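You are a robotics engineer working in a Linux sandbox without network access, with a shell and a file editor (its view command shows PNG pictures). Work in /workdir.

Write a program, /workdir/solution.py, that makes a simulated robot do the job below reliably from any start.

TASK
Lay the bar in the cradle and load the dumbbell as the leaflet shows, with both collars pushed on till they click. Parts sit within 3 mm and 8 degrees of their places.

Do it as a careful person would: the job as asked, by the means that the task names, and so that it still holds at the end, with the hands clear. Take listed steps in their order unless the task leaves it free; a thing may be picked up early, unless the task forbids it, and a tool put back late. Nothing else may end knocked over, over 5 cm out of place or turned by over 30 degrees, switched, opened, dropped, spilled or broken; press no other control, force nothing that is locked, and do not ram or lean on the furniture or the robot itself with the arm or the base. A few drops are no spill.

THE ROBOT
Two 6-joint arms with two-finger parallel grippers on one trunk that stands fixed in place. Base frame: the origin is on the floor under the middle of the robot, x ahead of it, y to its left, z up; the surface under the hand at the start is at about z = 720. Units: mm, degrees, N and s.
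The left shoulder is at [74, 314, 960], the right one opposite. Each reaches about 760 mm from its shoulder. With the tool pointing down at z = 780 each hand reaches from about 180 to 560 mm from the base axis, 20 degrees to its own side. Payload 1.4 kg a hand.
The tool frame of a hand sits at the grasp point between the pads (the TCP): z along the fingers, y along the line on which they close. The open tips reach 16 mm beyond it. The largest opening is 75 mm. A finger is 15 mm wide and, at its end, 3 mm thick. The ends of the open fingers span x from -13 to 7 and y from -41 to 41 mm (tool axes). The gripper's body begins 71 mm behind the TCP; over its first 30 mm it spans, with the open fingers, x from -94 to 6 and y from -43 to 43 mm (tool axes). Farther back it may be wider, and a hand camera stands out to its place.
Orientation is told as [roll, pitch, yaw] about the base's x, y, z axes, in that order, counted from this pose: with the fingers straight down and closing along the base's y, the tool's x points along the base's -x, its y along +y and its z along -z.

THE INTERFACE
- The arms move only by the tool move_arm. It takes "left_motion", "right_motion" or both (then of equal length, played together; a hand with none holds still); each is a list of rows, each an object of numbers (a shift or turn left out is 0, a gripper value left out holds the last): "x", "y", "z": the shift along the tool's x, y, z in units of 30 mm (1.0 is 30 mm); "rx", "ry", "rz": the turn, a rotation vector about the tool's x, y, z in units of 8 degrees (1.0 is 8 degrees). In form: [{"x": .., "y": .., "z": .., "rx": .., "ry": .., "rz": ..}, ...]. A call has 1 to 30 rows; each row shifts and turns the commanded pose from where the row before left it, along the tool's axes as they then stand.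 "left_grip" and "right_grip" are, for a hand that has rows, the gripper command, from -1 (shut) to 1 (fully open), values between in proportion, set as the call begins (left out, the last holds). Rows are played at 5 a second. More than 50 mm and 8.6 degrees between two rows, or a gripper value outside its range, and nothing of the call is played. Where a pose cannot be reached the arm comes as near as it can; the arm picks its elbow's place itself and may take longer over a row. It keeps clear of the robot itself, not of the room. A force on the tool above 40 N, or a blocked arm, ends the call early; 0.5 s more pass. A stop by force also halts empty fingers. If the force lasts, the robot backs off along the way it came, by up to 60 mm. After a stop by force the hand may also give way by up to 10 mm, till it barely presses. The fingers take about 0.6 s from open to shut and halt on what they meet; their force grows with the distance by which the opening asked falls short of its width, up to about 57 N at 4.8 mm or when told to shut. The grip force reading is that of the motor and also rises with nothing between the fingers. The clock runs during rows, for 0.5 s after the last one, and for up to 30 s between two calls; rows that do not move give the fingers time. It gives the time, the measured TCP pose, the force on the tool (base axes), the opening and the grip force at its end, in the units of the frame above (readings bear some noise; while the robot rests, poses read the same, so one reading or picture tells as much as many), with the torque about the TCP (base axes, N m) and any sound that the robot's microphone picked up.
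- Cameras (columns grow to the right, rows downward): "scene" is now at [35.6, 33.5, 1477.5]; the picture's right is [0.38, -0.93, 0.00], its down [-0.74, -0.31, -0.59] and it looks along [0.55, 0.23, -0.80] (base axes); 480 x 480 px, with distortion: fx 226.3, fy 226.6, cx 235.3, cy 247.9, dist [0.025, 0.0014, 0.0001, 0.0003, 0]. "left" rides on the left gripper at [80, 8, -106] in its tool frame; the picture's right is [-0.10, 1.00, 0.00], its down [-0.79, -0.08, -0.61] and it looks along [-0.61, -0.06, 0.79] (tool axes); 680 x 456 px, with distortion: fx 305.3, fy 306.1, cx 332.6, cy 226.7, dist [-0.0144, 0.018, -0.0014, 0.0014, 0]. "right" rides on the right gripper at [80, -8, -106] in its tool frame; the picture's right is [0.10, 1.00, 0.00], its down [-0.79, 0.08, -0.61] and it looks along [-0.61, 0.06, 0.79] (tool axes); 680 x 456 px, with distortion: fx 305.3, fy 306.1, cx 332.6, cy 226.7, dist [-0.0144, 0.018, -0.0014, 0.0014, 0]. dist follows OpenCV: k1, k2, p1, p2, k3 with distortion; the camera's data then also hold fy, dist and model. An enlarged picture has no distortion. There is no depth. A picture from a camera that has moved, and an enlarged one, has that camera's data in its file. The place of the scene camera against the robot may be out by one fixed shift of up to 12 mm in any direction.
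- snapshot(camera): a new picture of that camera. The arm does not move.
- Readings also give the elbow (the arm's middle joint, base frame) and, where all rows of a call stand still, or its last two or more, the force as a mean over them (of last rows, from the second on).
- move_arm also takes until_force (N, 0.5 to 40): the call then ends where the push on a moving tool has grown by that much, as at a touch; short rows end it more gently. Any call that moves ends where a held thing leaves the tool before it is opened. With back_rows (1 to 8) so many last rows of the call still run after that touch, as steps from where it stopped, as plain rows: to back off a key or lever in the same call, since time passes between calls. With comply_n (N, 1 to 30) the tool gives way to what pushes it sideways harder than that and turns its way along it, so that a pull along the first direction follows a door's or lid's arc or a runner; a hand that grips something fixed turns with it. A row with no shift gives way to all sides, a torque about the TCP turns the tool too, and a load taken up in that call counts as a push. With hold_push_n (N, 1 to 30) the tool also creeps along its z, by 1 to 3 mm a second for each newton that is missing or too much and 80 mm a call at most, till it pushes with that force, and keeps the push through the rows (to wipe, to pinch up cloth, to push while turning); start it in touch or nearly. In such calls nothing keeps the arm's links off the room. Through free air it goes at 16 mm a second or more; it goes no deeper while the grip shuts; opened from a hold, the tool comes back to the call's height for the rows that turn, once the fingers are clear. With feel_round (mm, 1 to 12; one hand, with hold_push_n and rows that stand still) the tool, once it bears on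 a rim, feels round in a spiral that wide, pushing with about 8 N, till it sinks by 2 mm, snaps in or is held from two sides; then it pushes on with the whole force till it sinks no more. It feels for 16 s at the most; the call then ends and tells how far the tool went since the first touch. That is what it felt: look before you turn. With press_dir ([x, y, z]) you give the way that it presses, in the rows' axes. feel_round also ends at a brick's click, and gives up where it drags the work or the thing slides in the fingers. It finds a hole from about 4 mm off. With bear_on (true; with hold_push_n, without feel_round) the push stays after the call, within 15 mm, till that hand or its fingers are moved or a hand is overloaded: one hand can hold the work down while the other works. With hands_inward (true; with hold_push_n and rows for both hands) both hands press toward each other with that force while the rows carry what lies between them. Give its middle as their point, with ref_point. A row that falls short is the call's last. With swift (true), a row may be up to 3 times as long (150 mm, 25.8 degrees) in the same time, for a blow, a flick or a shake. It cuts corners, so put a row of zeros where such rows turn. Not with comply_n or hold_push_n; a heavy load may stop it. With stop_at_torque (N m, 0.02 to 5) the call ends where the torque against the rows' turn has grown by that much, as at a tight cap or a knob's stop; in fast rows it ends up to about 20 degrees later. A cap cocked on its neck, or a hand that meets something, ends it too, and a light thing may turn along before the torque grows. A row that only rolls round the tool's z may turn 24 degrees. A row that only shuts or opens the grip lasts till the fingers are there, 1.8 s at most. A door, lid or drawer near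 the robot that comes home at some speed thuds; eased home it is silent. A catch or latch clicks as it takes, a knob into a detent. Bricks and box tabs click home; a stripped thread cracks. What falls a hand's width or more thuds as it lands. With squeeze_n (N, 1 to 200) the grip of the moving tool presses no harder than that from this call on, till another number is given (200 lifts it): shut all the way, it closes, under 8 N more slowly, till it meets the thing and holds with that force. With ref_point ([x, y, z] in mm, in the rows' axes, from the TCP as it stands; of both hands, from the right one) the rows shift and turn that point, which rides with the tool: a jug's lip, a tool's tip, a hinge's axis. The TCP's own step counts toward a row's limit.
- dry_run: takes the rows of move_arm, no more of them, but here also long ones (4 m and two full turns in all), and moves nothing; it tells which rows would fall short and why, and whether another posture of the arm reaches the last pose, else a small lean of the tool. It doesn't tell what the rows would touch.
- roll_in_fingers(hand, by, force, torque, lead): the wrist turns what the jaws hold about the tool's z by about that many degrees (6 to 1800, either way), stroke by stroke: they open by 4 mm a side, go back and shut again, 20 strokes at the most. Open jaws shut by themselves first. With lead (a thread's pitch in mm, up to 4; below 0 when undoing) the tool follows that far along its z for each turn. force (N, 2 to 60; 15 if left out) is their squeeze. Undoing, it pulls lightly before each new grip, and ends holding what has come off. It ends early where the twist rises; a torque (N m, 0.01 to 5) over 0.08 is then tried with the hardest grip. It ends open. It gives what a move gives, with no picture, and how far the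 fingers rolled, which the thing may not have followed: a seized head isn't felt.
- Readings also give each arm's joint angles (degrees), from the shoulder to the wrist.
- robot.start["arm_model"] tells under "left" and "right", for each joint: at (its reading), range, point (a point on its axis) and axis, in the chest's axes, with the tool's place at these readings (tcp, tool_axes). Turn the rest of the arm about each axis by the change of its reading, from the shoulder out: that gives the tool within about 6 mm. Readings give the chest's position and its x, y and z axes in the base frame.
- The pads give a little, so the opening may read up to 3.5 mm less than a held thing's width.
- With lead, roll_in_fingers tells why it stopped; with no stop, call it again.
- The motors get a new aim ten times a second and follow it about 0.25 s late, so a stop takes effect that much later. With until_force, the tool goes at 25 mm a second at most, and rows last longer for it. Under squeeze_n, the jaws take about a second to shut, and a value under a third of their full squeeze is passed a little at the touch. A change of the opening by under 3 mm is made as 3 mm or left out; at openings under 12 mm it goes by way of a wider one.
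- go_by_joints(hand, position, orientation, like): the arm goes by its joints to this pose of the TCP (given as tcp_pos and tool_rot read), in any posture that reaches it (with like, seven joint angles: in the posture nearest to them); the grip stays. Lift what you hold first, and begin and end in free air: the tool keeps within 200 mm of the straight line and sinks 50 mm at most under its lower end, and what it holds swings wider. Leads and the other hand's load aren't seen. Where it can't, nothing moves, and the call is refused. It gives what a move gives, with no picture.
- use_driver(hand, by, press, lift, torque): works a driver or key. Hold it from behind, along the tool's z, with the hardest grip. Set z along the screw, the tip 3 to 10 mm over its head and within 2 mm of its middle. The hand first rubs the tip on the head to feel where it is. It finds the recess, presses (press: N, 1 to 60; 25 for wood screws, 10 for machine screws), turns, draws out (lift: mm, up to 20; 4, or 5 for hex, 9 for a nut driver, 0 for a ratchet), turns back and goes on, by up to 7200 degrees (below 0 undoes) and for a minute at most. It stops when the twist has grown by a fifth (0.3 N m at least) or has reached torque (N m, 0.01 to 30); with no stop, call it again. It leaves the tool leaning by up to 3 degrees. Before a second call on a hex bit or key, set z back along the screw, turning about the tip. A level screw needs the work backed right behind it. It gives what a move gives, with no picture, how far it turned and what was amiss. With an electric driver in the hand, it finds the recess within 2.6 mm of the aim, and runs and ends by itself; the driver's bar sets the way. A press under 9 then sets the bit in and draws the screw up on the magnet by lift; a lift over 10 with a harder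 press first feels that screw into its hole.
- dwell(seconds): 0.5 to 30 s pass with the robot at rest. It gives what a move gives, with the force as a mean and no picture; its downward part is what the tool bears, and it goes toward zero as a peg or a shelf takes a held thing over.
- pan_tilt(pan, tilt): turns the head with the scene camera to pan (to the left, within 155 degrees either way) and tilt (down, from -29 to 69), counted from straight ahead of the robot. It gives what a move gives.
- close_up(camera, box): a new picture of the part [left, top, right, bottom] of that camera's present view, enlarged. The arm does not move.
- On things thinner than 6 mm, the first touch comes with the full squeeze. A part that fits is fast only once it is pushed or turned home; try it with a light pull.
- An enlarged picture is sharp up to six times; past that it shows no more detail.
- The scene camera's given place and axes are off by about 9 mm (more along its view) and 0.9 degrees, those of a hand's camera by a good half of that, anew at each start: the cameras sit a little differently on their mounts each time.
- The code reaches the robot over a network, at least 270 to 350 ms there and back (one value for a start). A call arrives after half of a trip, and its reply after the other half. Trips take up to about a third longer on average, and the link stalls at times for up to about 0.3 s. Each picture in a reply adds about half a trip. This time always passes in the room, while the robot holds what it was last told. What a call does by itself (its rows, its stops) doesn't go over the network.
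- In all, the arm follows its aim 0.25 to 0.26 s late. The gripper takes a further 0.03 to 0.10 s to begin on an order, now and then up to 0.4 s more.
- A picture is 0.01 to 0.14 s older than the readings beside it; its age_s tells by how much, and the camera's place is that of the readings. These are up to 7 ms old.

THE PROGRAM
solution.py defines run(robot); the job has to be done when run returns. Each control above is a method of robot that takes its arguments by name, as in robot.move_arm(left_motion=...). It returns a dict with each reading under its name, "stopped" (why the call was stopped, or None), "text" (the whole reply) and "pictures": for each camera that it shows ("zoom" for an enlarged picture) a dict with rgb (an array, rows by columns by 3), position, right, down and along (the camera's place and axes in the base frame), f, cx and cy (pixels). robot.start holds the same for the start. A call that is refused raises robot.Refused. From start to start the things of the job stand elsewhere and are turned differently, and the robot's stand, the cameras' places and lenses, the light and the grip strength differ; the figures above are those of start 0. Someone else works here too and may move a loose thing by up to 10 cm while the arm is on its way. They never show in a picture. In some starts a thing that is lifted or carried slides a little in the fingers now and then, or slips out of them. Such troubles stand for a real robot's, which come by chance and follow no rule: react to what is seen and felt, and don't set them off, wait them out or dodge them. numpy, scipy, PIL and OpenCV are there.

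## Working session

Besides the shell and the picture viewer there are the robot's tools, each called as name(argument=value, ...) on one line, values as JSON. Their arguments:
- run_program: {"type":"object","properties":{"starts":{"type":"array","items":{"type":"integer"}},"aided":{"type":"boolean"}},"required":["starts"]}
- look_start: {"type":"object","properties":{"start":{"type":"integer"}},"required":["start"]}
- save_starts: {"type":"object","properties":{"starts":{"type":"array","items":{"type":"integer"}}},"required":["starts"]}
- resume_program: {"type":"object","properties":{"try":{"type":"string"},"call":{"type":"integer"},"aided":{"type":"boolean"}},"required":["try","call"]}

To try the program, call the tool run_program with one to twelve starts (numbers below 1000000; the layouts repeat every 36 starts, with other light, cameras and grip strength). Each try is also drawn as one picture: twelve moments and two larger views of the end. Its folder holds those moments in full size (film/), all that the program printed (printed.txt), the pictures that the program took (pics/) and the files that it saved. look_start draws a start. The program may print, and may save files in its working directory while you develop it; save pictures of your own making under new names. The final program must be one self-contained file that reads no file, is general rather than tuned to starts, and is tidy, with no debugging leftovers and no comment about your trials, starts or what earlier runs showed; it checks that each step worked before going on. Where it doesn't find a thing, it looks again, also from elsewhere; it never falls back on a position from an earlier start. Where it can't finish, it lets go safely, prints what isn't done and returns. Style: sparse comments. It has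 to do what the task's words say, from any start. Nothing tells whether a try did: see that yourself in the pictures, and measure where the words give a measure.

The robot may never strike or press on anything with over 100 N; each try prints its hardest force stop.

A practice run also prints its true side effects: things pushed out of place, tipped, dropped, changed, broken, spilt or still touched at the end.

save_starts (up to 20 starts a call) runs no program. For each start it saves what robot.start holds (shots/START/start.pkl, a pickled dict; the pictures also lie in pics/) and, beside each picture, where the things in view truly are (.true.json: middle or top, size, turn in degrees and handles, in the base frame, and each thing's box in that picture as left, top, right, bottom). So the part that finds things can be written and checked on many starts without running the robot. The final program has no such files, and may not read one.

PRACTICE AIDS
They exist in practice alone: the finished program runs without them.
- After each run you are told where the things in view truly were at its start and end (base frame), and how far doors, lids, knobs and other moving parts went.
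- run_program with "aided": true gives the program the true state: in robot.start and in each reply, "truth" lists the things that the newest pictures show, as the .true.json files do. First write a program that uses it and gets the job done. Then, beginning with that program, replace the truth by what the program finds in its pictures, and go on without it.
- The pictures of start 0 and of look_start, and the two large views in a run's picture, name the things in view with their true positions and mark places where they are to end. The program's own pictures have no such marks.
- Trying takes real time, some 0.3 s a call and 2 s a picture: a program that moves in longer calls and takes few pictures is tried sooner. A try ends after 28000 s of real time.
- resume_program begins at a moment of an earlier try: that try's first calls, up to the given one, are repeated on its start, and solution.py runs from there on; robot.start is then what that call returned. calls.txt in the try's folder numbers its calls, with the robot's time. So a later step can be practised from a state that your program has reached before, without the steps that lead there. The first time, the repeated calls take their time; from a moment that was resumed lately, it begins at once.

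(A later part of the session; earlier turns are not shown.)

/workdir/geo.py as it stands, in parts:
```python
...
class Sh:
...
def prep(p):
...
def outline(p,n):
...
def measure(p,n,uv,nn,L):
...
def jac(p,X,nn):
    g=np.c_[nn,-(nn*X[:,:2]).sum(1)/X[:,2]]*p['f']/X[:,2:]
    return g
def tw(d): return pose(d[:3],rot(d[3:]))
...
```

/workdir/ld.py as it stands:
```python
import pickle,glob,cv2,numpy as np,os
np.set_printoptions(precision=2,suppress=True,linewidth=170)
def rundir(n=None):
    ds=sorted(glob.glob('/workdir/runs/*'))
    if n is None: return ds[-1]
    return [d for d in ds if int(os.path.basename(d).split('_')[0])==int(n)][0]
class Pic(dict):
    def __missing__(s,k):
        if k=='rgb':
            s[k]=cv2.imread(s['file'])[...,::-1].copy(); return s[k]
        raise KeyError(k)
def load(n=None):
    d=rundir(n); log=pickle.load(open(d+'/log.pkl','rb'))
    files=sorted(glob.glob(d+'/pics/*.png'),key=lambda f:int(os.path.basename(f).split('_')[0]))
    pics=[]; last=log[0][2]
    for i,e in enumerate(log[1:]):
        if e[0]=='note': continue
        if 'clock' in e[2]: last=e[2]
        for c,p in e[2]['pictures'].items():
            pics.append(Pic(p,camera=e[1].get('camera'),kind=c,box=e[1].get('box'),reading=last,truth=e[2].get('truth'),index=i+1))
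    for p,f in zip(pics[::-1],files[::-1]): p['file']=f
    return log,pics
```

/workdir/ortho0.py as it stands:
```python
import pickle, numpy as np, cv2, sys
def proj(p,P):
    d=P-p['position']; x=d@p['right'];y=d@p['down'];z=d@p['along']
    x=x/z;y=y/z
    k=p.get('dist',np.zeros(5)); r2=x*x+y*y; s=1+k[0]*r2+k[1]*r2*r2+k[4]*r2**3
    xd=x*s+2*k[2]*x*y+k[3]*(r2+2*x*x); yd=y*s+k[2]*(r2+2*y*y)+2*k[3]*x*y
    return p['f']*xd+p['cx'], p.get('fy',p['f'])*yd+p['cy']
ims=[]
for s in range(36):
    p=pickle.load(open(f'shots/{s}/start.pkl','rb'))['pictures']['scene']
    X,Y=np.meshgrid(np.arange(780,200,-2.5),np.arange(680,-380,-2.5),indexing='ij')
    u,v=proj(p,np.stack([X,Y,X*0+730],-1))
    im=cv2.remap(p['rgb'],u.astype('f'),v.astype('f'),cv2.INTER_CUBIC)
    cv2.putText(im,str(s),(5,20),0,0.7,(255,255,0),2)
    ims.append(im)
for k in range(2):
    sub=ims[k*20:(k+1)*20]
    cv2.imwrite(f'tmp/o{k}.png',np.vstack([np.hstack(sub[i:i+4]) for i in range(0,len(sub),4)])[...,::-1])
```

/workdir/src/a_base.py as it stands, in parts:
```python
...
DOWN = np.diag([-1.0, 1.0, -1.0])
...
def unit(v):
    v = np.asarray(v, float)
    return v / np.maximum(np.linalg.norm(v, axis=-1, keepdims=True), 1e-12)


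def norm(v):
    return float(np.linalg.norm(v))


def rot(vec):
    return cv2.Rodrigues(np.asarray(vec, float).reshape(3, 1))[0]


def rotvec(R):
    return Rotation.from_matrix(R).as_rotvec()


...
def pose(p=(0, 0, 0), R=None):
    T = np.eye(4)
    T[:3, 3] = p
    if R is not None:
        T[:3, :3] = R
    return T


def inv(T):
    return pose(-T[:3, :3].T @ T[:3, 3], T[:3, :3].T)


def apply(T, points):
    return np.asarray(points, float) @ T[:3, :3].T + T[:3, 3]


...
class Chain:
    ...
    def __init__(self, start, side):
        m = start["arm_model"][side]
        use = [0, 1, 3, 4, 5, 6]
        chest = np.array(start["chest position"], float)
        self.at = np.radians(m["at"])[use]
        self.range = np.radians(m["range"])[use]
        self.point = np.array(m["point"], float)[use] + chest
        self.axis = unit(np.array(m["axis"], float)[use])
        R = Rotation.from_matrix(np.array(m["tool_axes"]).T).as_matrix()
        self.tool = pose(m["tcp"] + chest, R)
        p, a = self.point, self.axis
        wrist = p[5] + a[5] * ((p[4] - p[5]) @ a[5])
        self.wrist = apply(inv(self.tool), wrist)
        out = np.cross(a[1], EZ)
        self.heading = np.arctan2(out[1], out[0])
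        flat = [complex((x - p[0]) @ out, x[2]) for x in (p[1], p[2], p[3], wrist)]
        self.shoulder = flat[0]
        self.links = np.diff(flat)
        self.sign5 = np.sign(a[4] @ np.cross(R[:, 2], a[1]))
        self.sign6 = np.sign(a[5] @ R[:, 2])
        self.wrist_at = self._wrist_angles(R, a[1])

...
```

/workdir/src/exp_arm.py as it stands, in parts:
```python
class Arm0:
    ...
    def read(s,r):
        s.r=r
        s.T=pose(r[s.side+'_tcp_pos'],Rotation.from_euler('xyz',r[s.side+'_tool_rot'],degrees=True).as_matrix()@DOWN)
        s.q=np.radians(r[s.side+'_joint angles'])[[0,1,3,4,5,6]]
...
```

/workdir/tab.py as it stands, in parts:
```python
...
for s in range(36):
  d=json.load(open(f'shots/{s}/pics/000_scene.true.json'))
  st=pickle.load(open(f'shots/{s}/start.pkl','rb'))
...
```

View /workdir/tmp/a.png

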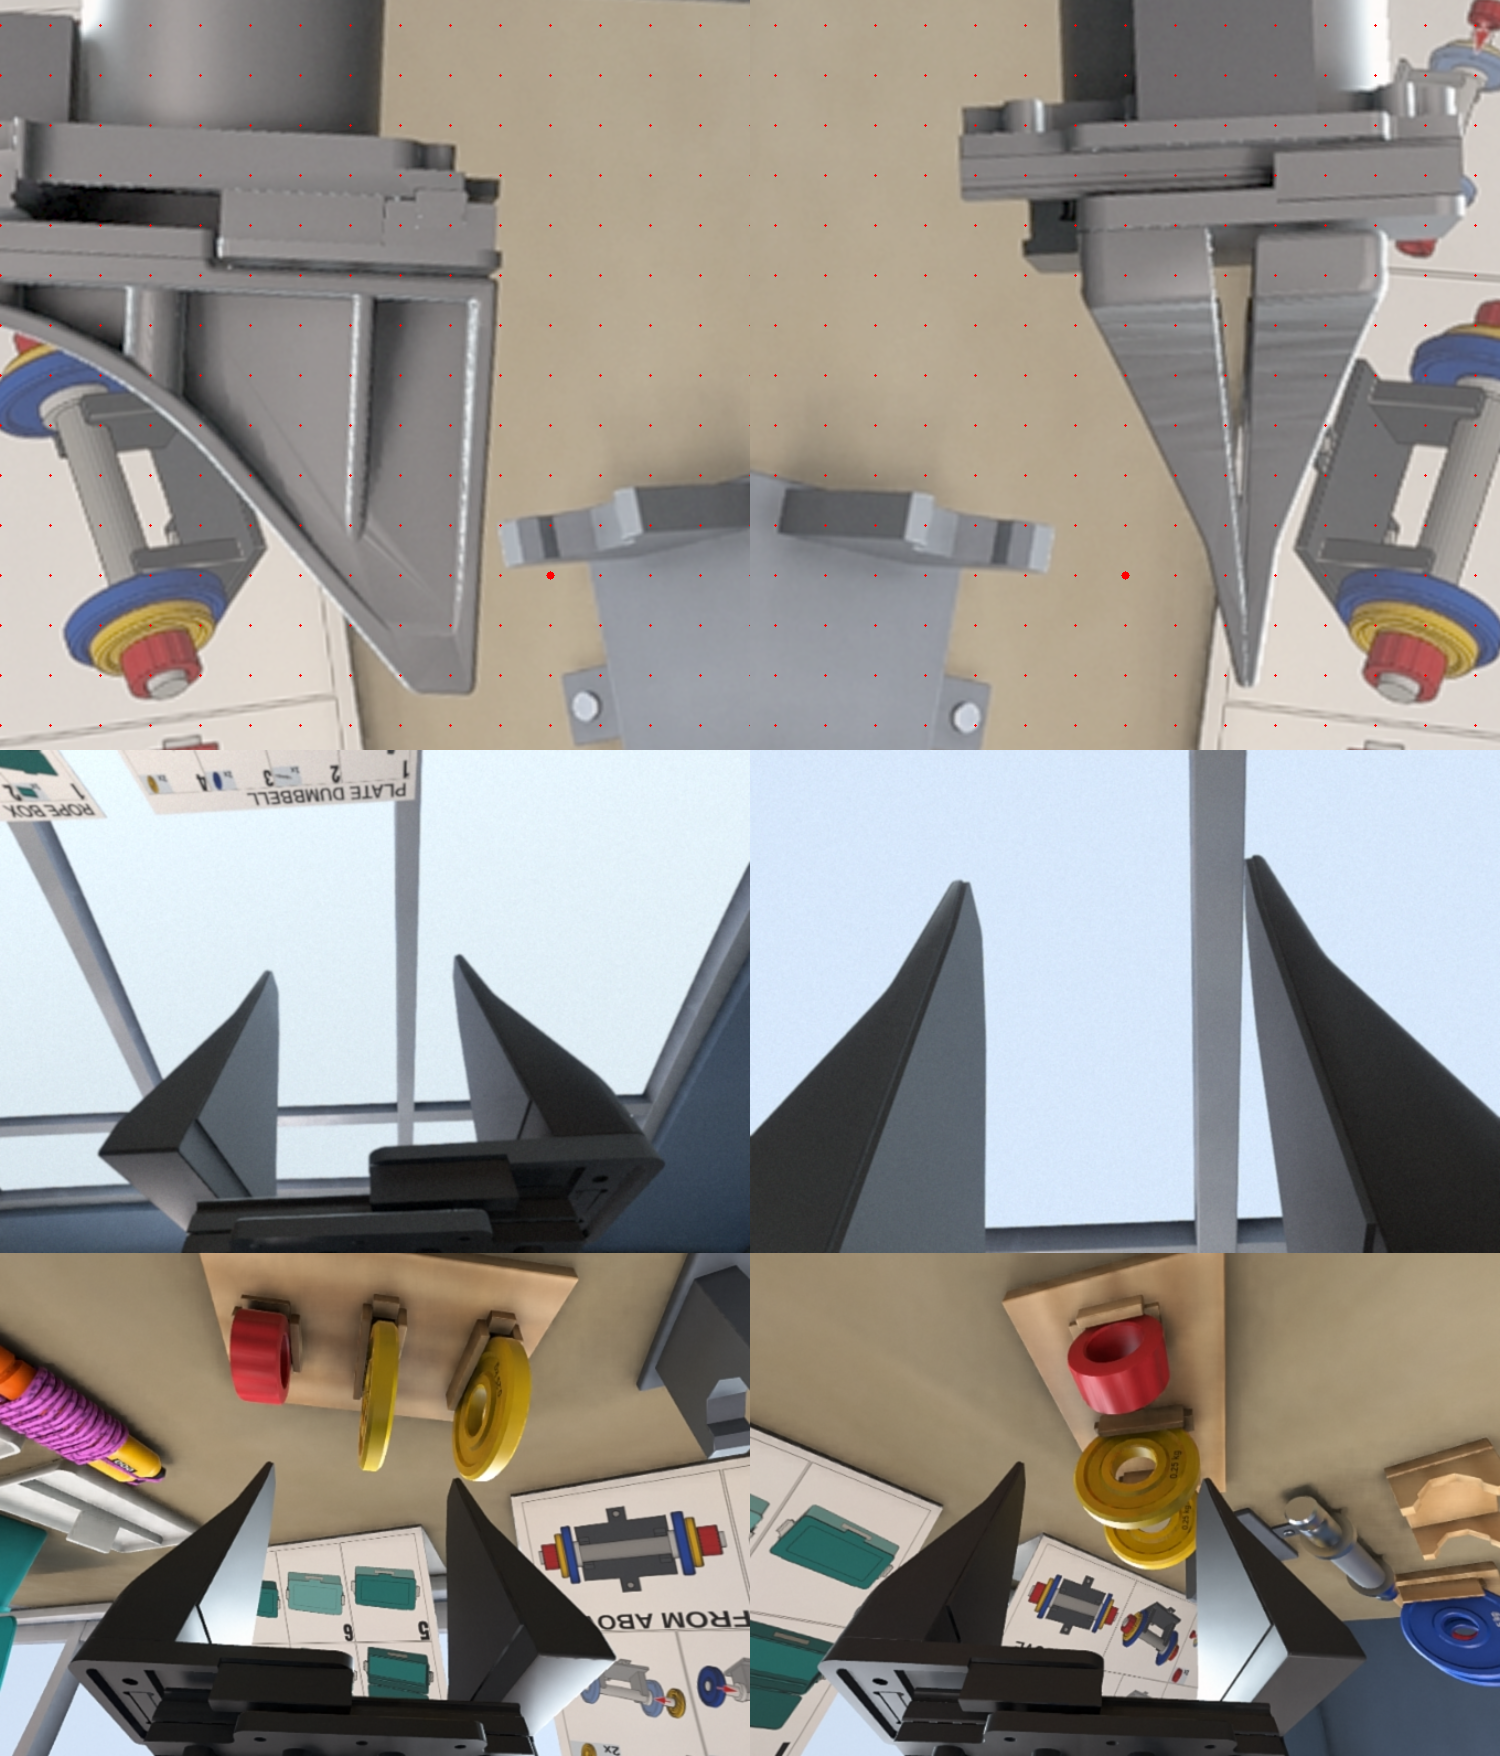

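```bash
cd /workdir; cat > t5.py <<'E'
import pickle,json,numpy as np,cv2
exec(open('ortho0.py').read().split('ims=[]')[0])
import matplotlib; matplotlib.use('Agg'); import matplotlib.pyplot as plt
np.set_printoptions(precision=2,suppress=True,linewidth=170)
A=[];C=[];TT=[]
for s in range(36):
  st=pickle.load(open(f'shots/{s}/start.pkl','rb'))
  tr=json.load(open(f'shots/{s}/pics/000_scene.true.json'))['things']
  br=[t for t in tr if t['name']=='bar rest'][0]['centre']
  if s in(5,6): print([t for t in tr if t['name'] in('leaflet','plate rest')][-3::2])
  for cam in ('scene','left'):
    p=st['pictures'][cam]
    X,Y=np.meshgrid(np.arange(280,br[0]+220,3.),np.arange(br[1]-350,br[1]+330,3.),indexing='ij')
    u,v=proj(p,np.stack([X,Y,X*0+730],-1)); h,w=p['rgb'].shape[:2]
    ok=(u>0)&(v>0)&(u<w-1)&(v<(h-1 if cam=='scene' else 230))
    c=p['rgb'][v[ok].astype(int),u[ok].astype(int)].astype(float)
    l=np.log(c+6); f=np.stack([l[:,2]-l[:,0],l[:,1]-(l[:,0]+l[:,2])/2,l[:,1]],1); t=np.median(f,0);TT.append(t)
    A.append(f-t);C.append(c/255)
TT=np.array(TT);print(TT.mean(0),TT.std(0),TT.min(0),TT.max(0))
A=np.vstack(A)[::3];C=np.vstack(C)[::3]
fig,ax=plt.subplots(1,2,figsize=(15,7))
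ax[0].scatter(A[:,0],A[:,1],c=C,s=.6,lw=0);ax[1].scatter(A[:,0],A[:,2],c=C,s=.6,lw=0)
for a in ax:a.grid();a.set_facecolor('#cfc');a.set_xlim(-2,2.2)
plt.tight_layout();plt.savefig('tmp/a.png')
E
python3 t5.py 2>&1 | cut -c1-600
```

```text
Traceback (most recent call last):
  File "/workdir/t5.py", line 3, in <module>
    import matplotlib; matplotlib.use('Agg'); import matplotlib.pyplot as plt
    ^^^^^^^^^^^^^^^^^
ModuleNotFoundError: No module named 'matplotlib'
```

View /workdir/tmp/a.png

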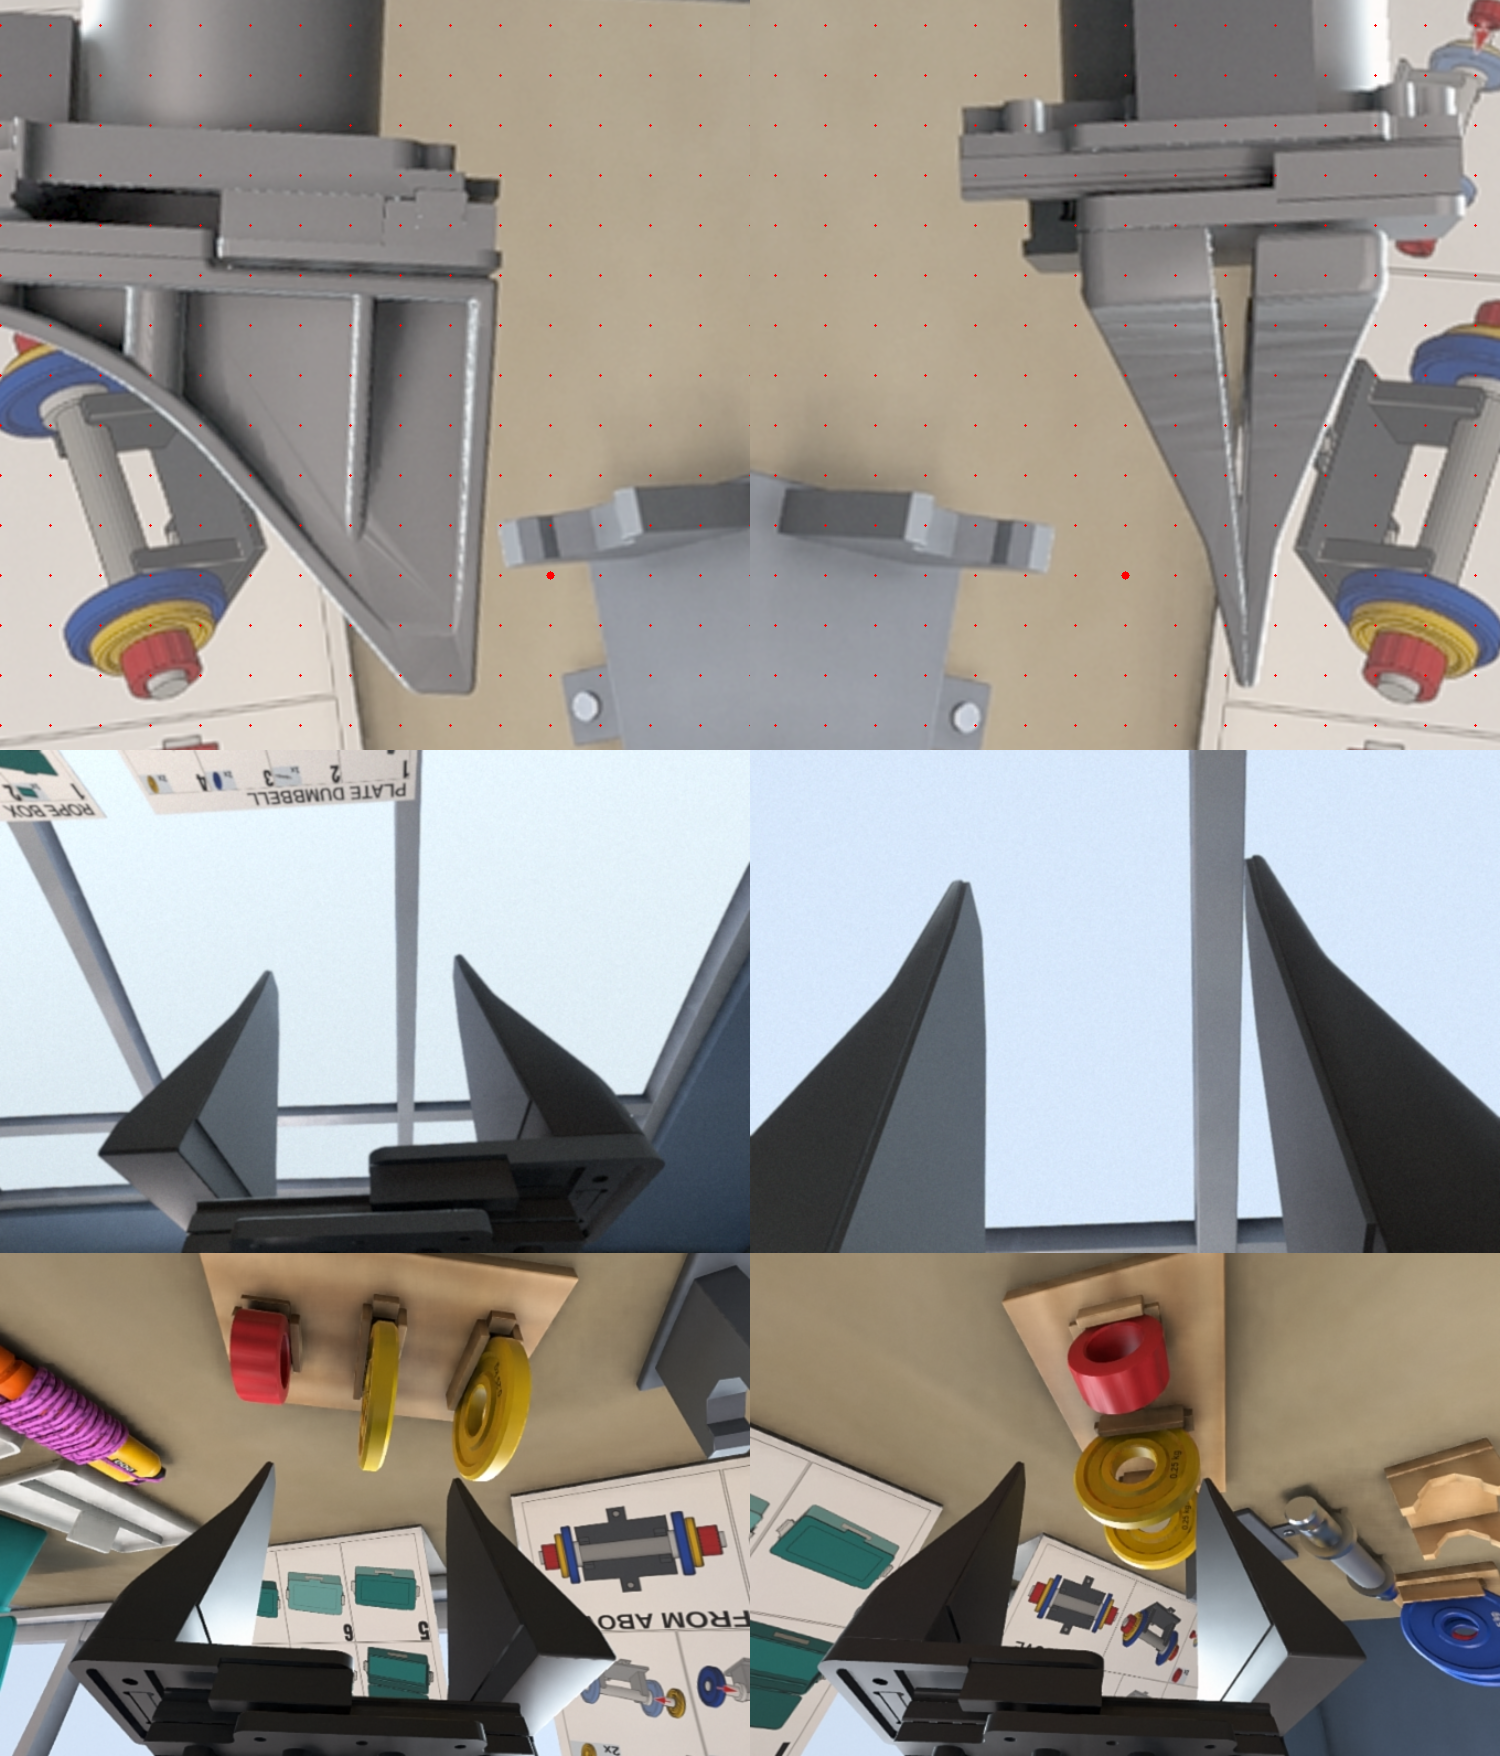

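```bash
cd /workdir; python3 - <<'E'
s=open('t5.py').read().replace("import matplotlib; matplotlib.use('Agg'); import matplotlib.pyplot as plt\n","")
s=s[:s.index("fig,ax")]+'''
out=[]
for k,sc in((1,300),(2,150)):
    im=np.full((600,640,3),(200,255,200),np.uint8)
    for g in np.arange(-2,2.1,.5):
        im[:,int(np.clip(320+g*160,0,639))]=120; y=int(300-g*sc)
        if 0<=y<600: im[y]=120; cv2.putText(im,str(g),(2,y-2),0,.4,(0,0,0))
    im[np.clip(300-A[:,k]*sc,0,599).astype(int),np.clip(320+A[:,0]*160,0,639).astype(int)]=C*255; out.append(im)
cv2.imwrite('tmp/c.png',np.hstack(out)[...,::-1])
'''
open('t5.py','w').write(s)
E
python3 t5.py 2>&1 | cut -c1-500
cat > fing.py <<'E'
import sys; sys.argv=['x','-0.5']
exec(open('geo.py').read().split("if __name__")[0])
PAR=dict(t0=1.4,z1=-11,t1=6.3,i1=.9,t2=21,i2=2.5,b0=-5,zb=5,b1=-14,b2=-50,f0=6.5,f1=7,f2=7,i0=0,zt=16)
SIG=dict(t0=1,z1=3,t1=2,i1=.3,t2=3,i2=.5,b0=1,zb=3,b1=2,b2=3,f0=.3,f1=.2,f2=.2,i0=.3,zt=.2)
def solids(n,p):
    o=float(n[2:])/2;S=[];fr=(p['zt']-p['zb'])/(p['zt']-p['z1'])
    b=p['b1']+(p['b2']-p['b1'])*(p['zb']-p['z1'])/(p['zb']+45)
    L=[(p['zt'],p['f0'],p['b0'],p['i0'],p['t0']),(p['z1'],p['f1'],b,p['i1'],p['t1']),(-45,p['f2'],p['b2'],p['i2'],p['t2'])]
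    for s in(-1,1):
        for k in (0,1): S.append(np.array([[x,s*(o+y),z] for z,f,b,i,t in L[k:k+2] for x in(f,b) for y in(i,t)]))
    return S
log,pics=load(8);V=[p for p in pics if p['camera']!='scene'][:10]
FM=np.zeros((456,680),bool);F0=V[0];MT={}
for p in V:
    prep(p);r=p['reading'];c=p['camera'];Tt=pose(r[c+'_tcp_pos'],Rotation.from_euler('xyz',r[c+'_tool_rot'],degrees=True).as_matrix()@DOWN)
    MT[c]=inv(Tt)@p['T0'];p['n']='fi%.1f'%r[c+'_opening'];p['like']['fi']=np.clip((150-p['sm'][...,1])/40,0,1)
M0=dict(MT);keys=list(PAR);P0=dict(PAR);print([p['n'] for p in V])
for L in [20,20,15,12,8,8,6,4,3,3,2,2]:
    N=12+len(keys);H=np.zeros((N,N));b=np.zeros(N);st=[]
    for p in V:
        n=p['n'];OB={n:np.eye(4)};SH={n:Sh(n)};p['T']=MT[p['camera']];k=6*(p['camera']=='right')
        i,X,uv,nn,M=outline(p,n);r,w=measure(p,n,uv,nn,L);w=w*(SH[n].P[i][:,2]>-40);gr=jac(p,X,nn);go=gr@M[:3,:3];J=np.zeros((len(i),N))
        J[:,k:k+6]=-np.c_[gr,np.cross(X,gr)];J[:,12:]=np.einsum('ij,ijk->ik',go,SH[n].dP[i]);st.append(np.median(abs(r[w>.3])))
        w=w/(1+(r/(L/5))**2);H+=J.T@(J*w[:,None]);b+=J.T@(w*r)
    e=np.r_[np.concatenate([np.r_[(inv(MT[c])@M0[c])[:3,3],rotvec((inv(MT[c])@M0[c])[:3,:3])] for c in('left','right')]),[P0[k]-PAR[k] for k in keys]]
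    w=1/np.r_[([3]*3+[.006]*3)*2,[SIG[k] for k in keys]]**2;d=np.linalg.solve(H+np.diag(w),b+w*e)
    MT={'left':MT['left']@tw(d[:6]),'right':MT['right']@tw(d[6:12])}
    for k,v in zip(keys,d[12:]):PAR[k]+=v
print(np.array(st),{k:round(float(v),2) for k,v in PAR.items()})
for c in MT: E=inv(M0[c])@MT[c];print(c,E[:3,3],np.degrees(rotvec(E[:3,:3])),M0[c][:3,3])
E
python3 fing.py
```

```text
[{'name': 'plate rest', 'centre': [329.0, -160.0, 732.0], 'size': [176.0, 100.0, 25.0], 'yaw': -77.0, 'tilt': 0, 'foot_top_z': [720.0, 745.0], 'box': [268, 259, 326, 291]}, {'name': 'leaflet', 'centre': [663.0, 235.0, 853.0], 'size': [420.0, 193.0, 265.0], 'yaw': -96.0, 'tilt': 0, 'foot_top_z': [720.0, 985.0], 'box': [143, 105, 265, 213]}]
[{'name': 'plate rest', 'centre': [456.0, 324.0, 735.0], 'size': [176.0, 100.0, 29.0], 'yaw': -119.0, 'tilt': 0, 'foot_top_z': [720.0, 749.0], 'box': [144, 224, 197, 266]}, {'name': 'leaflet', 'centre': [685.0, 172.0, 853.0], 'size': [420.0, 193.0, 265.0], 'yaw': -91.0, 'tilt': 0, 'foot_top_z': [720.0, 985.0], 'box': [163, 131, 285, 230]}]
[-0.3   0.07  4.92] [0.08 0.01 0.19] [-0.49  0.03  4.36] [-0.14  0.11  5.39]
['fi75.0', 'fi75.0', 'fi45.0', 'fi45.0', 'fi15.0', 'fi15.0', 'fi0.0', 'fi0.0', 'fi75.0', 'fi15.1']
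[0.29 0.22 0.31 0.27 0.34 0.24 0.36 0.42 0.21 0.18] {'t0': 2.84, 'z1': -11.3, 't1': 7.51, 'i1': 0.86, 't2': 21.7, 'i2': 2.67, 'b0': -5.61, 'zb': 6.28, 'b1': -14.7, 'b2': -56.56, 'f0': 6.67, 'f1': 6.99, 'f2': 6.99, 'i0': 0.05, 'zt': 15.94}
left [ 0.43 -2.39  3.52] [-0.2   0.39  0.02] [  79.05    8.41 -106.13]
right [ 1.65 -3.12  1.14] [ 0.15  0.03 -0.12] [  79.64   -7.78 -106.15]
```

View /workdir/tmp/c.png

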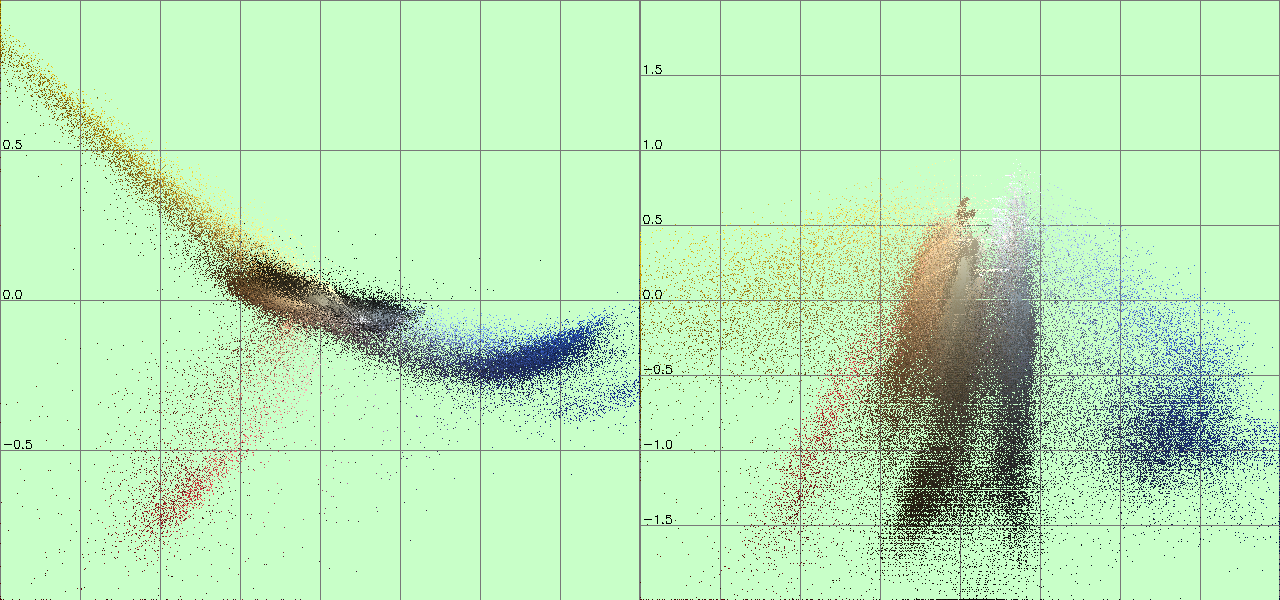

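```bash
cd /workdir; cat > src/b_shapes.py <<'E'


# ---------------------------------------------------------------- shapes

def box(xs, ys, zs):
    return np.array([[x, y, z] for x in xs for y in ys for z in zs], float)


def lathe(profile, n=48):
    """Points of a solid turned about y, from (radius, y) pairs."""
    a = np.arange(n) * 2 * np.pi / n
    return np.vstack([np.c_[r * np.cos(a), np.full(n, y), r * np.sin(a)] for r, y in profile])


class Shape:
    """A union of convex solids, with sample points along their edges."""

    def __init__(self, solids, step=2.5):
        self.planes, rows = [], []
        for k, points in enumerate(solids):
            hull = ConvexHull(points)
            normals = hull.equations[:, :3]
            self.planes.append(np.unique(hull.equations.round(4), axis=0))
            for i, m in zip(*np.nonzero(hull.neighbors > np.arange(len(normals))[:, None])):
                j = hull.neighbors[i, m]
                if normals[i] @ normals[j] < 0.9999:
                    a, b = points[np.delete(hull.simplices[i], m)]
                    n = max(1, round(norm(b - a) / step))
                    rest = [*unit(b - a), *normals[i], *normals[j], k]
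                    rows += [[*(a + (b - a) * (t + 0.5) / n), *rest] for t in range(n)]
        self.points, self.tangent, self.face1, self.face2, solid = np.hsplit(np.array(rows), [3, 6, 9, 12])
        self.solid = solid[:, 0]
        self.radius = np.linalg.norm(self.points, axis=1).max()

    def hides(self, eye, points, grow, far=1.0, own=None):
        """Which sight lines meet the shape before far times the distance of their point."""
        hidden = np.zeros(len(points), bool)
        if not len(points) or np.linalg.norm(np.cross(unit(points - eye), eye), axis=1).min() > self.radius + grow:
            return hidden
        for k, planes in enumerate(self.planes):
            rate = (points - eye) @ planes[:, :3].T + 1e-9
            t = (grow - planes[:, :3] @ eye - planes[:, 3]) / rate
            hit = np.where(rate < 0, t, 0).max(1) < np.where(rate > 0, t, far).min(1)
            hidden |= hit if own is None else hit & (own != k)
        return hidden

    def outline(self, eye):
        """Silhouette points seen from eye, with their outward normals."""
        sight = eye - self.points
        i = np.nonzero(((sight * self.face1).sum(1) > 0) != ((sight * self.face2).sum(1) > 0))[0]
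        i = i[~self.hides(eye, self.points[i], 0.4, 3.0, self.solid[i])]
        normals = unit(np.cross(self.tangent[i], sight[i]))
        return self.points[i], normals * np.sign((normals * (self.face1[i] + self.face2[i])).sum(1))[:, None]

    def distance(self, points):
        return np.min([(points @ p[:, :3].T + p[:, 3]).max(1) for p in self.planes], axis=0)


SHOULDER, BAR_END, SLEEVE, GRIP = 66.0, 119.0, 12.5, 14.0
SEAT_HEIGHT = 66.0
TIP = 16.0


def forked_stand(base, inner, outer, top):
    """A plate with two notched posts."""
    solids = [base]
    for s in (-1, 1):
        ys = (s * inner, s * outer)
        solids.append(box((-24, 24), ys, (1, top - 23)))
        horn = ((25.7, 1), (25.7, top), (19.2, top), (15, top - 4.7), (15, 1))
        solids += [np.array([[t * x, y, z] for y in ys for x, z in horn]) for t in (-1, 1)]
    return solids


def bar_solids():
    solids = [lathe([(GRIP, -59), (GRIP, 59)], 32)]
    for s in (-1, 1):
        solids.append(lathe([(20.8, s * 58), (20.8, s * SHOULDER)], 32))
        solids.append(lathe([(SLEEVE, s * 65), (SLEEVE, s * (BAR_END - 2)), (SLEEVE - 2, s * BAR_END)], 32))
    return solids


def disc(radius, half, chamfer):
    r, h = radius - chamfer, half - chamfer
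    return [lathe([(r, -half), (radius, -h), (radius, h), (r, half)], 2 * int(radius))]


# Sections of a finger: z, front x, back x, inner y, outer y.
FINGER = [(TIP, 6.7, -5.6, 0.0, 2.8), (-11.3, 7, -29.1, 0.9, 7.5), (-45, 7, -56.6, 2.7, 21.7), (-64, 7, -94, 4, 30)]


def finger_solids(opening, sections):
    return [np.array([[x, s * (opening / 2 + y), z] for z, front, back, inner, outer in sections[k:k + 2]
                      for x in (front, back) for y in (inner, outer)])
            for s in (-1, 1) for k in range(len(sections) - 1)]


@functools.lru_cache(maxsize=200)
def finger_shape(opening):
    return Shape(finger_solids(opening, FINGER[:3]), 1.5)


@functools.lru_cache(maxsize=200)
def hand_shape(opening, camera_y):
    wide = max(52, opening / 2 + 31)
    return Shape(finger_solids(opening, FINGER) + [
        box((-100, 8), (-wide, wide), (-95, -62)),
        box((-100, -14), (-30, 30), (-200, -95)),
        box((70, 98), (camera_y - 14, camera_y + 14), (-128, -98))], 7)


class Kind:
    def __init__(self, colour, solids, radius=0.0, half=0.0, weight=0.0, slot_height=0.0, step=2.5):
        self.colour, self.shape = colour, Shape(solids, step)
        self.radius, self.half, self.weight, self.slot_height = radius, half, weight, slot_height


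CRADLE = Kind("dark", forked_stand(box((-44.8, 44.8), (-60, 60), (0, 5.7)), 43.1, 56.9, 73.8)
              + [box((-66.2, 66.2), (-11.2, 11.2), (0, 3))])
BAR = Kind("steel", bar_solids(), 21, BAR_END, 9.0)
BLUE = Kind("blue", disc(48, 7, 2), 48, 7, 4.9, 58, 1.5)
YELLOW = Kind("yellow", disc(37, 5.5, 2), 37, 5.5, 2.5, 47, 1.5)
COLLAR = Kind("red", disc(22, 11, 1.6), 22, 11, 0.5, 32, 1.5)
BAR_REST = Kind("wood", forked_stand(box((-26, 26), (-55, 55), (0, 5)), 43, 55, 34))
PLATE_REST = Kind("wood", [box((-50, 50), (-88, 88), (0, 8))], step=5)
LEAFLET = Kind("paper", [np.array([[x, y, z] for y in (-210, 210) for x, z in ((0, 0), (193, 0), (96, 265))], float)],
               step=8)
E
sed -i '1i import functools\n' src/a_base.py
cat > src/c_view.py <<'E'


# ---------------------------------------------------------------- pictures

def ramp(x, low, high):
    return np.clip((x - low) / (high - low), 0, 1)


def chroma(rgb):
    """Blue against red, green against both, and brightness, all as logarithms."""
    r, g, b = np.moveaxis(np.log(np.asarray(rgb, np.float32) + 6), -1, 0)
    return np.stack([b - r, g - (r + b) / 2, g], -1)


def likeness(colour, c):
    """How well colours, given relative to the table's, suit a material."""
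    u, v, w = c[..., 0], c[..., 1], c[..., 2]
    if colour == "blue":
        return ramp(u, 0.5, 0.8)
    if colour == "yellow":
        return ramp(v - 0.1 * u, 0.09, 0.2) * ramp(w, -1.6, -1.1) * ramp(-u, 0, 0.15)
    if colour == "red":
        return ramp(-v - 0.3 * u, 0.17, 0.35) * ramp(-v, 0.05, 0.15)
    if colour == "wood":
        return ramp(-u - 2 * v, 0.08, 0.18) * ramp(v, -0.2, -0.1) * ramp(w, -1.0, -0.7) * ramp(u, -0.8, -0.6)
    grey = ramp(u, 0.1, 0.22) * ramp(-u, -0.8, -0.6)
    if colour == "dark":
        return grey * ramp(-w, -0.2, 0.1)
    if colour == "finger":
        return np.maximum(ramp(-w, 0.1, 0.8), 0.7 * grey)
    return grey * ramp(w, -0.6, -0.25)


def sample(image, uv):
    uv = np.asarray(uv, np.float32)
    return cv2.remap(image, uv[..., 0], uv[..., 1], cv2.INTER_LINEAR, borderMode=cv2.BORDER_REPLICATE)


class View:
    """A picture without distortion, and the camera's pose as the robot tells it."""

    def __init__(self, camera, picture):
        self.camera = camera
        rgb, self.f = np.ascontiguousarray(picture["rgb"]), picture["f"]
        self.centre = np.array([picture["cx"], picture["cy"]]) - 0.5
        self.size = np.array(rgb.shape[1::-1])
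        if picture.get("dist") is not None:
            ideal = np.array([[self.f, 0, self.centre[0]], [0, self.f, self.centre[1]], [0, 0, 1]])
            K = ideal.copy()
            K[1, 1] = picture.get("fy", self.f)
            maps = cv2.initUndistortRectifyMap(K, np.array(picture["dist"], float), None, ideal,
                                               rgb.shape[1::-1], cv2.CV_32FC1)
            rgb = cv2.remap(rgb, *maps, cv2.INTER_CUBIC, borderMode=cv2.BORDER_REPLICATE)
        self.rgb = cv2.GaussianBlur(rgb.astype(np.float32), (0, 0), 0.7)
        axes = np.array([picture[k] for k in ("right", "down", "along")], float).T
        self.told = pose(picture["position"], Rotation.from_matrix(axes).as_matrix())
        self.chroma = chroma(self.rgb)
        self.table = None
        self._maps = {}

    def project(self, X):
        return X[..., :2] / np.maximum(X[..., 2:], 1) * self.f + self.centre

    def shows(self, X, border=5):
        uv = self.project(X)
        return (X[..., 2] > 25) & (uv > border).all(-1) & (uv < self.size - 1 - border).all(-1)

    def map(self, colour, blur=0):
        if (colour, blur) not in self._maps:
            self._maps[colour, blur] = (cv2.blur(self.map(colour), (2 * blur + 1,) * 2) if blur else
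                                        likeness(colour, self.chroma - self.table).astype(np.float32))
        return self._maps[colour, blur]

    def contrast(self, colour, uv, normals, width):
        """For each candidate outline: how much more the inside has the colour than the outside."""
        image = self.map(colour, int(width * 0.7))
        return (sample(image, uv - width * normals) - sample(image, uv + width * normals)).mean(-1)

    def edges(self, colour, uv, normals, reach):
        """Distance along each normal to the likeliest edge, and how clear that edge is."""
        t = np.arange(-2 * int(reach + 3.5), 2 * int(reach + 3.5) + 1) / 2
        line = uv[:, None] + normals[:, None] * t[:, None]
        along = normals[:, None, ::-1] * [1, -1]
        rgb = sum(sample(self.rgb, line + k * along) for k in (-1, 0, 1)) / 3
        like = likeness(colour, chroma(rgb) - self.table)
        slope = np.linalg.norm(rgb[:, 7:-5] - rgb[:, 5:-7], axis=-1)
        t = t[6:-6]
        suits = (like[:, 1:-11] + 0.1) * (1.1 - like[:, 11:-1]) + (0.3 if colour in ("steel", "finger") else 0)
        peak = np.zeros(slope.shape, bool)
        peak[:, 1:-1] = (slope[:, 1:-1] >= slope[:, :-2]) & (slope[:, 1:-1] > slope[:, 2:])
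        merit = np.minimum(slope, 25) * suits * peak * np.exp(-0.5 * (t / reach) ** 2)
        i, j = np.arange(len(uv)), merit.argmax(1).clip(1, len(t) - 2)
        a, b, c = slope[i, j - 1], slope[i, j], slope[i, j + 1]
        offset = t[j] + 0.25 * np.clip((a - c) / np.minimum(a - 2 * b + c, -1e-6), -1, 1)
        return offset, ramp(merit[i, j], 1.5, 8)


# ---------------------------------------------------------------- estimation

def twist(d):
    return pose(d[:3], rot(d[3:]))


def adjoint(T):
    R = T[:3, :3]
    return np.block([[R, np.cross(T[:3, 3], R.T).T], [np.zeros((3, 3)), R]])


def spread(mm, degrees):
    """Covariance of a twist."""
    return np.diag(np.r_[np.broadcast_to(mm, 3), np.radians(np.broadcast_to(degrees, 3))] ** 2)


class Filter:
    """One Kalman filter over all poses and calibration terms, in blocks of six."""

    def __init__(self):
        self.blocks = []
        self.cov = np.zeros((0, 0))

    def add(self, value, cov):
        block = types.SimpleNamespace(value=value, at=slice(len(self.cov), len(self.cov) + 6))
        self.blocks.append(block)
        self.cov = np.pad(self.cov, (0, 6))
        self.loosen(block, cov)
        return block

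    def loosen(self, block, cov):
        self.cov[block.at, block.at] += cov

    def rows(self, *parts):
        H = np.zeros((6, len(self.cov)))
        for block, matrix in parts:
            H[:, block.at] += matrix
        return H

    def reset(self, block, value, H, cov):
        """Give a block a new value, whose error is H times the state's plus noise."""
        F = np.eye(len(self.cov))
        F[block.at] = H
        self.cov = F @ self.cov @ F.T
        block.value = value
        self.loosen(block, cov)

    def update(self, H, prior, moved, posterior):
        """Take in that H times the state, of covariance prior, was found to have moved."""
        gain = self.cov @ H.T @ np.linalg.inv(prior)
        self.cov -= gain @ (prior - posterior) @ gain.T
        self.cov = (self.cov + self.cov.T) / 2
        step = gain @ moved
        for block in self.blocks:
            d = step[block.at]
            block.value = block.value @ twist(d) if block.value.ndim == 2 else block.value + d


def pixel_rates(view, M, points):
    """Image positions of a body's points and their change with a twist of the body."""
    X = apply(M, points)
    R = M[:3, :3]
    rates = (R[None, :2] - (X[:, :2] / X[:, 2:])[..., None] * R[2]) * (view.f / X[:, 2])[:, None, None]
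    return view.project(X), np.concatenate([rates, np.cross(points[:, None], rates)], -1)


def fit_outline(view, colour, M, prior, outline):
    """Fit a body's pose in the camera's frame to the picture.

    Gives the twist from M, its covariance and the share of the outline that lies on edges,
    or None if too little of the body is in view.
    """
    def seen(d):
        now = M @ twist(d)
        points, normals = outline(now)
        if len(points) < 15:
            return None
        return (*pixel_rates(view, now, points), unit((normals @ now[:3, :3].T)[:, :2]))

    rng = np.random.default_rng(0)
    stiffness = np.linalg.inv(prior)
    d, cov = np.zeros(6), prior * 1.5
    for _ in range(9):
        now = seen(d)
        if now is None:
            return None
        uv, rates, normals = (a[::len(a) // 150 + 1] for a in now)
        J = np.einsum("ni,nij->nj", normals, rates)
        width = np.sqrt(((J @ cov) * J).sum(1).mean())
        if width < 2:
            break
        tries = rng.normal(size=(700, 6)) @ np.linalg.cholesky(cov).T
        merit = view.contrast(colour, uv + (rates @ tries.T).transpose(2, 0, 1), normals, np.clip(width / 2, 2.5, 10))
        merit -= 0.004 * (((d + tries) @ stiffness) * (d + tries)).sum(1)
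        best = tries[np.argsort(-merit)[:20]]
        d, cov = d + best[:6].mean(0), np.cov(best.T) + 0.08 * cov
    for reach in (7, 5, 4, 3, 2.5, 2.5):
        now = seen(d)
        if now is None:
            return None
        uv, rates, normals = now
        offset, clear = view.edges(colour, uv, normals, reach)
        # The last unknown is a common shift of all edges, as blur and glare make it.
        J = np.c_[np.einsum("ni,nij->nj", normals, rates), np.ones(len(uv))]
        base = np.pad(stiffness, (0, 1))
        base[6, 6] = 0.15 ** -2
        step = np.zeros(7)
        for scale in (reach / 2, reach / 3, reach / 5):
            miss = offset - J @ step
            weight = clear / (1 + (miss / scale) ** 2) ** 2 * min(1, 30 / len(uv)) / 0.3 ** 2
            info = base + J.T @ (J * weight[:, None])
            step = np.linalg.solve(info, J.T @ (weight * offset) - base @ np.r_[d, 0])
        d = d + step[:6]
    support = np.mean((abs(offset - J @ step) < 1.2) & (clear > 0.15))
    return d, np.linalg.inv(info)[:6, :6], support
E
sed -i 's/^import functools$/import functools\nimport types/' src/a_base.py
cat > t6.py <<'E'
for f in ('a_base','b_shapes','c_view'): exec(open(f'src/{f}.py').read())
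import pickle,time
np.set_printoptions(precision=2,suppress=True,linewidth=170)
for side in ('left','right'):
  R=[];MM=[];t=time.time()
  for s in range(36):
    r=pickle.load(open(f'shots/{s}/start.pkl','rb'));v=View(side,r['pictures'][side]);v.table=np.array([-.3,.07,4.9])
    Tt=pose(r[side+'_tcp_pos'],Rotation.from_euler('xyz',r[side+'_tool_rot'],degrees=True).as_matrix()@DOWN)
    M=inv(v.told)@Tt;A=adjoint(inv(M));sh=finger_shape(round(r[side+'_opening'],1))
    def ol(M):
        p,n=sh.outline(inv(M)[:3,3]);k=p[:,2]>-40;return p[k],n[k]
    d,C,sup=fit_outline(v,'finger',M,A@spread([3,3,4],.4)@A.T,ol);e=-np.linalg.solve(A,d);R.append([*e[:3],*np.degrees(e[3:]),sup,*d[:3],*inv(M@twist(d))[:3,3],*inv(M)[:3,3]])
  R=np.array(R);print(side,time.time()-t,'\n',np.median(R,0),'\n',R.mean(0),'\n',R.std(0),'\n',np.sort(R[:,6])[:8],np.sqrt(np.diag(C))*[1,1,1,57,57,57])
E
python3 t6.py
```

```text
left 0.8581795692443848 
 [   1.15   -1.4     0.37   -0.16   -0.05    0.11    0.9     0.36   -1.22   -0.37   80.      9.02 -106.43   79.63    7.89 -106.65] 
 [   0.77   -0.52   -1.     -0.14   -0.02    0.13    0.85   -0.68   -0.8     0.67   80.53    8.64 -107.04   79.58    7.78 -106.55] 
 [2.69 3.17 6.28 0.36 0.22 0.4  0.13 3.77 2.85 6.1  3.35 2.57 5.79 0.69 0.46 0.56] 
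 [0.53 0.56 0.57 0.59 0.59 0.62 0.72 0.79] [0.1  0.12 0.36 0.16 0.17 0.22]
right 0.7801647186279297 
 [   0.23   -1.55   -0.92   -0.05    0.04   -0.03    0.94   -2.2    -0.03    0.17   81.36   -7.82 -106.53   79.52   -7.77 -106.34] 
 [  -0.17   -1.26   -1.23   -0.07    0.04   -0.04    0.93   -1.6     0.24    0.31   81.21   -8.14 -106.35   79.47   -7.79 -106.14] 
 [2.81 3.35 6.34 0.22 0.21 0.27 0.07 4.84 3.01 5.29 4.45 2.85 4.83 0.86 0.23 0.97] 
 [0.56 0.88 0.88 0.9  0.91 0.91 0.91 0.92] [0.09 0.11 0.29 0.15 0.16 0.2 ]
```

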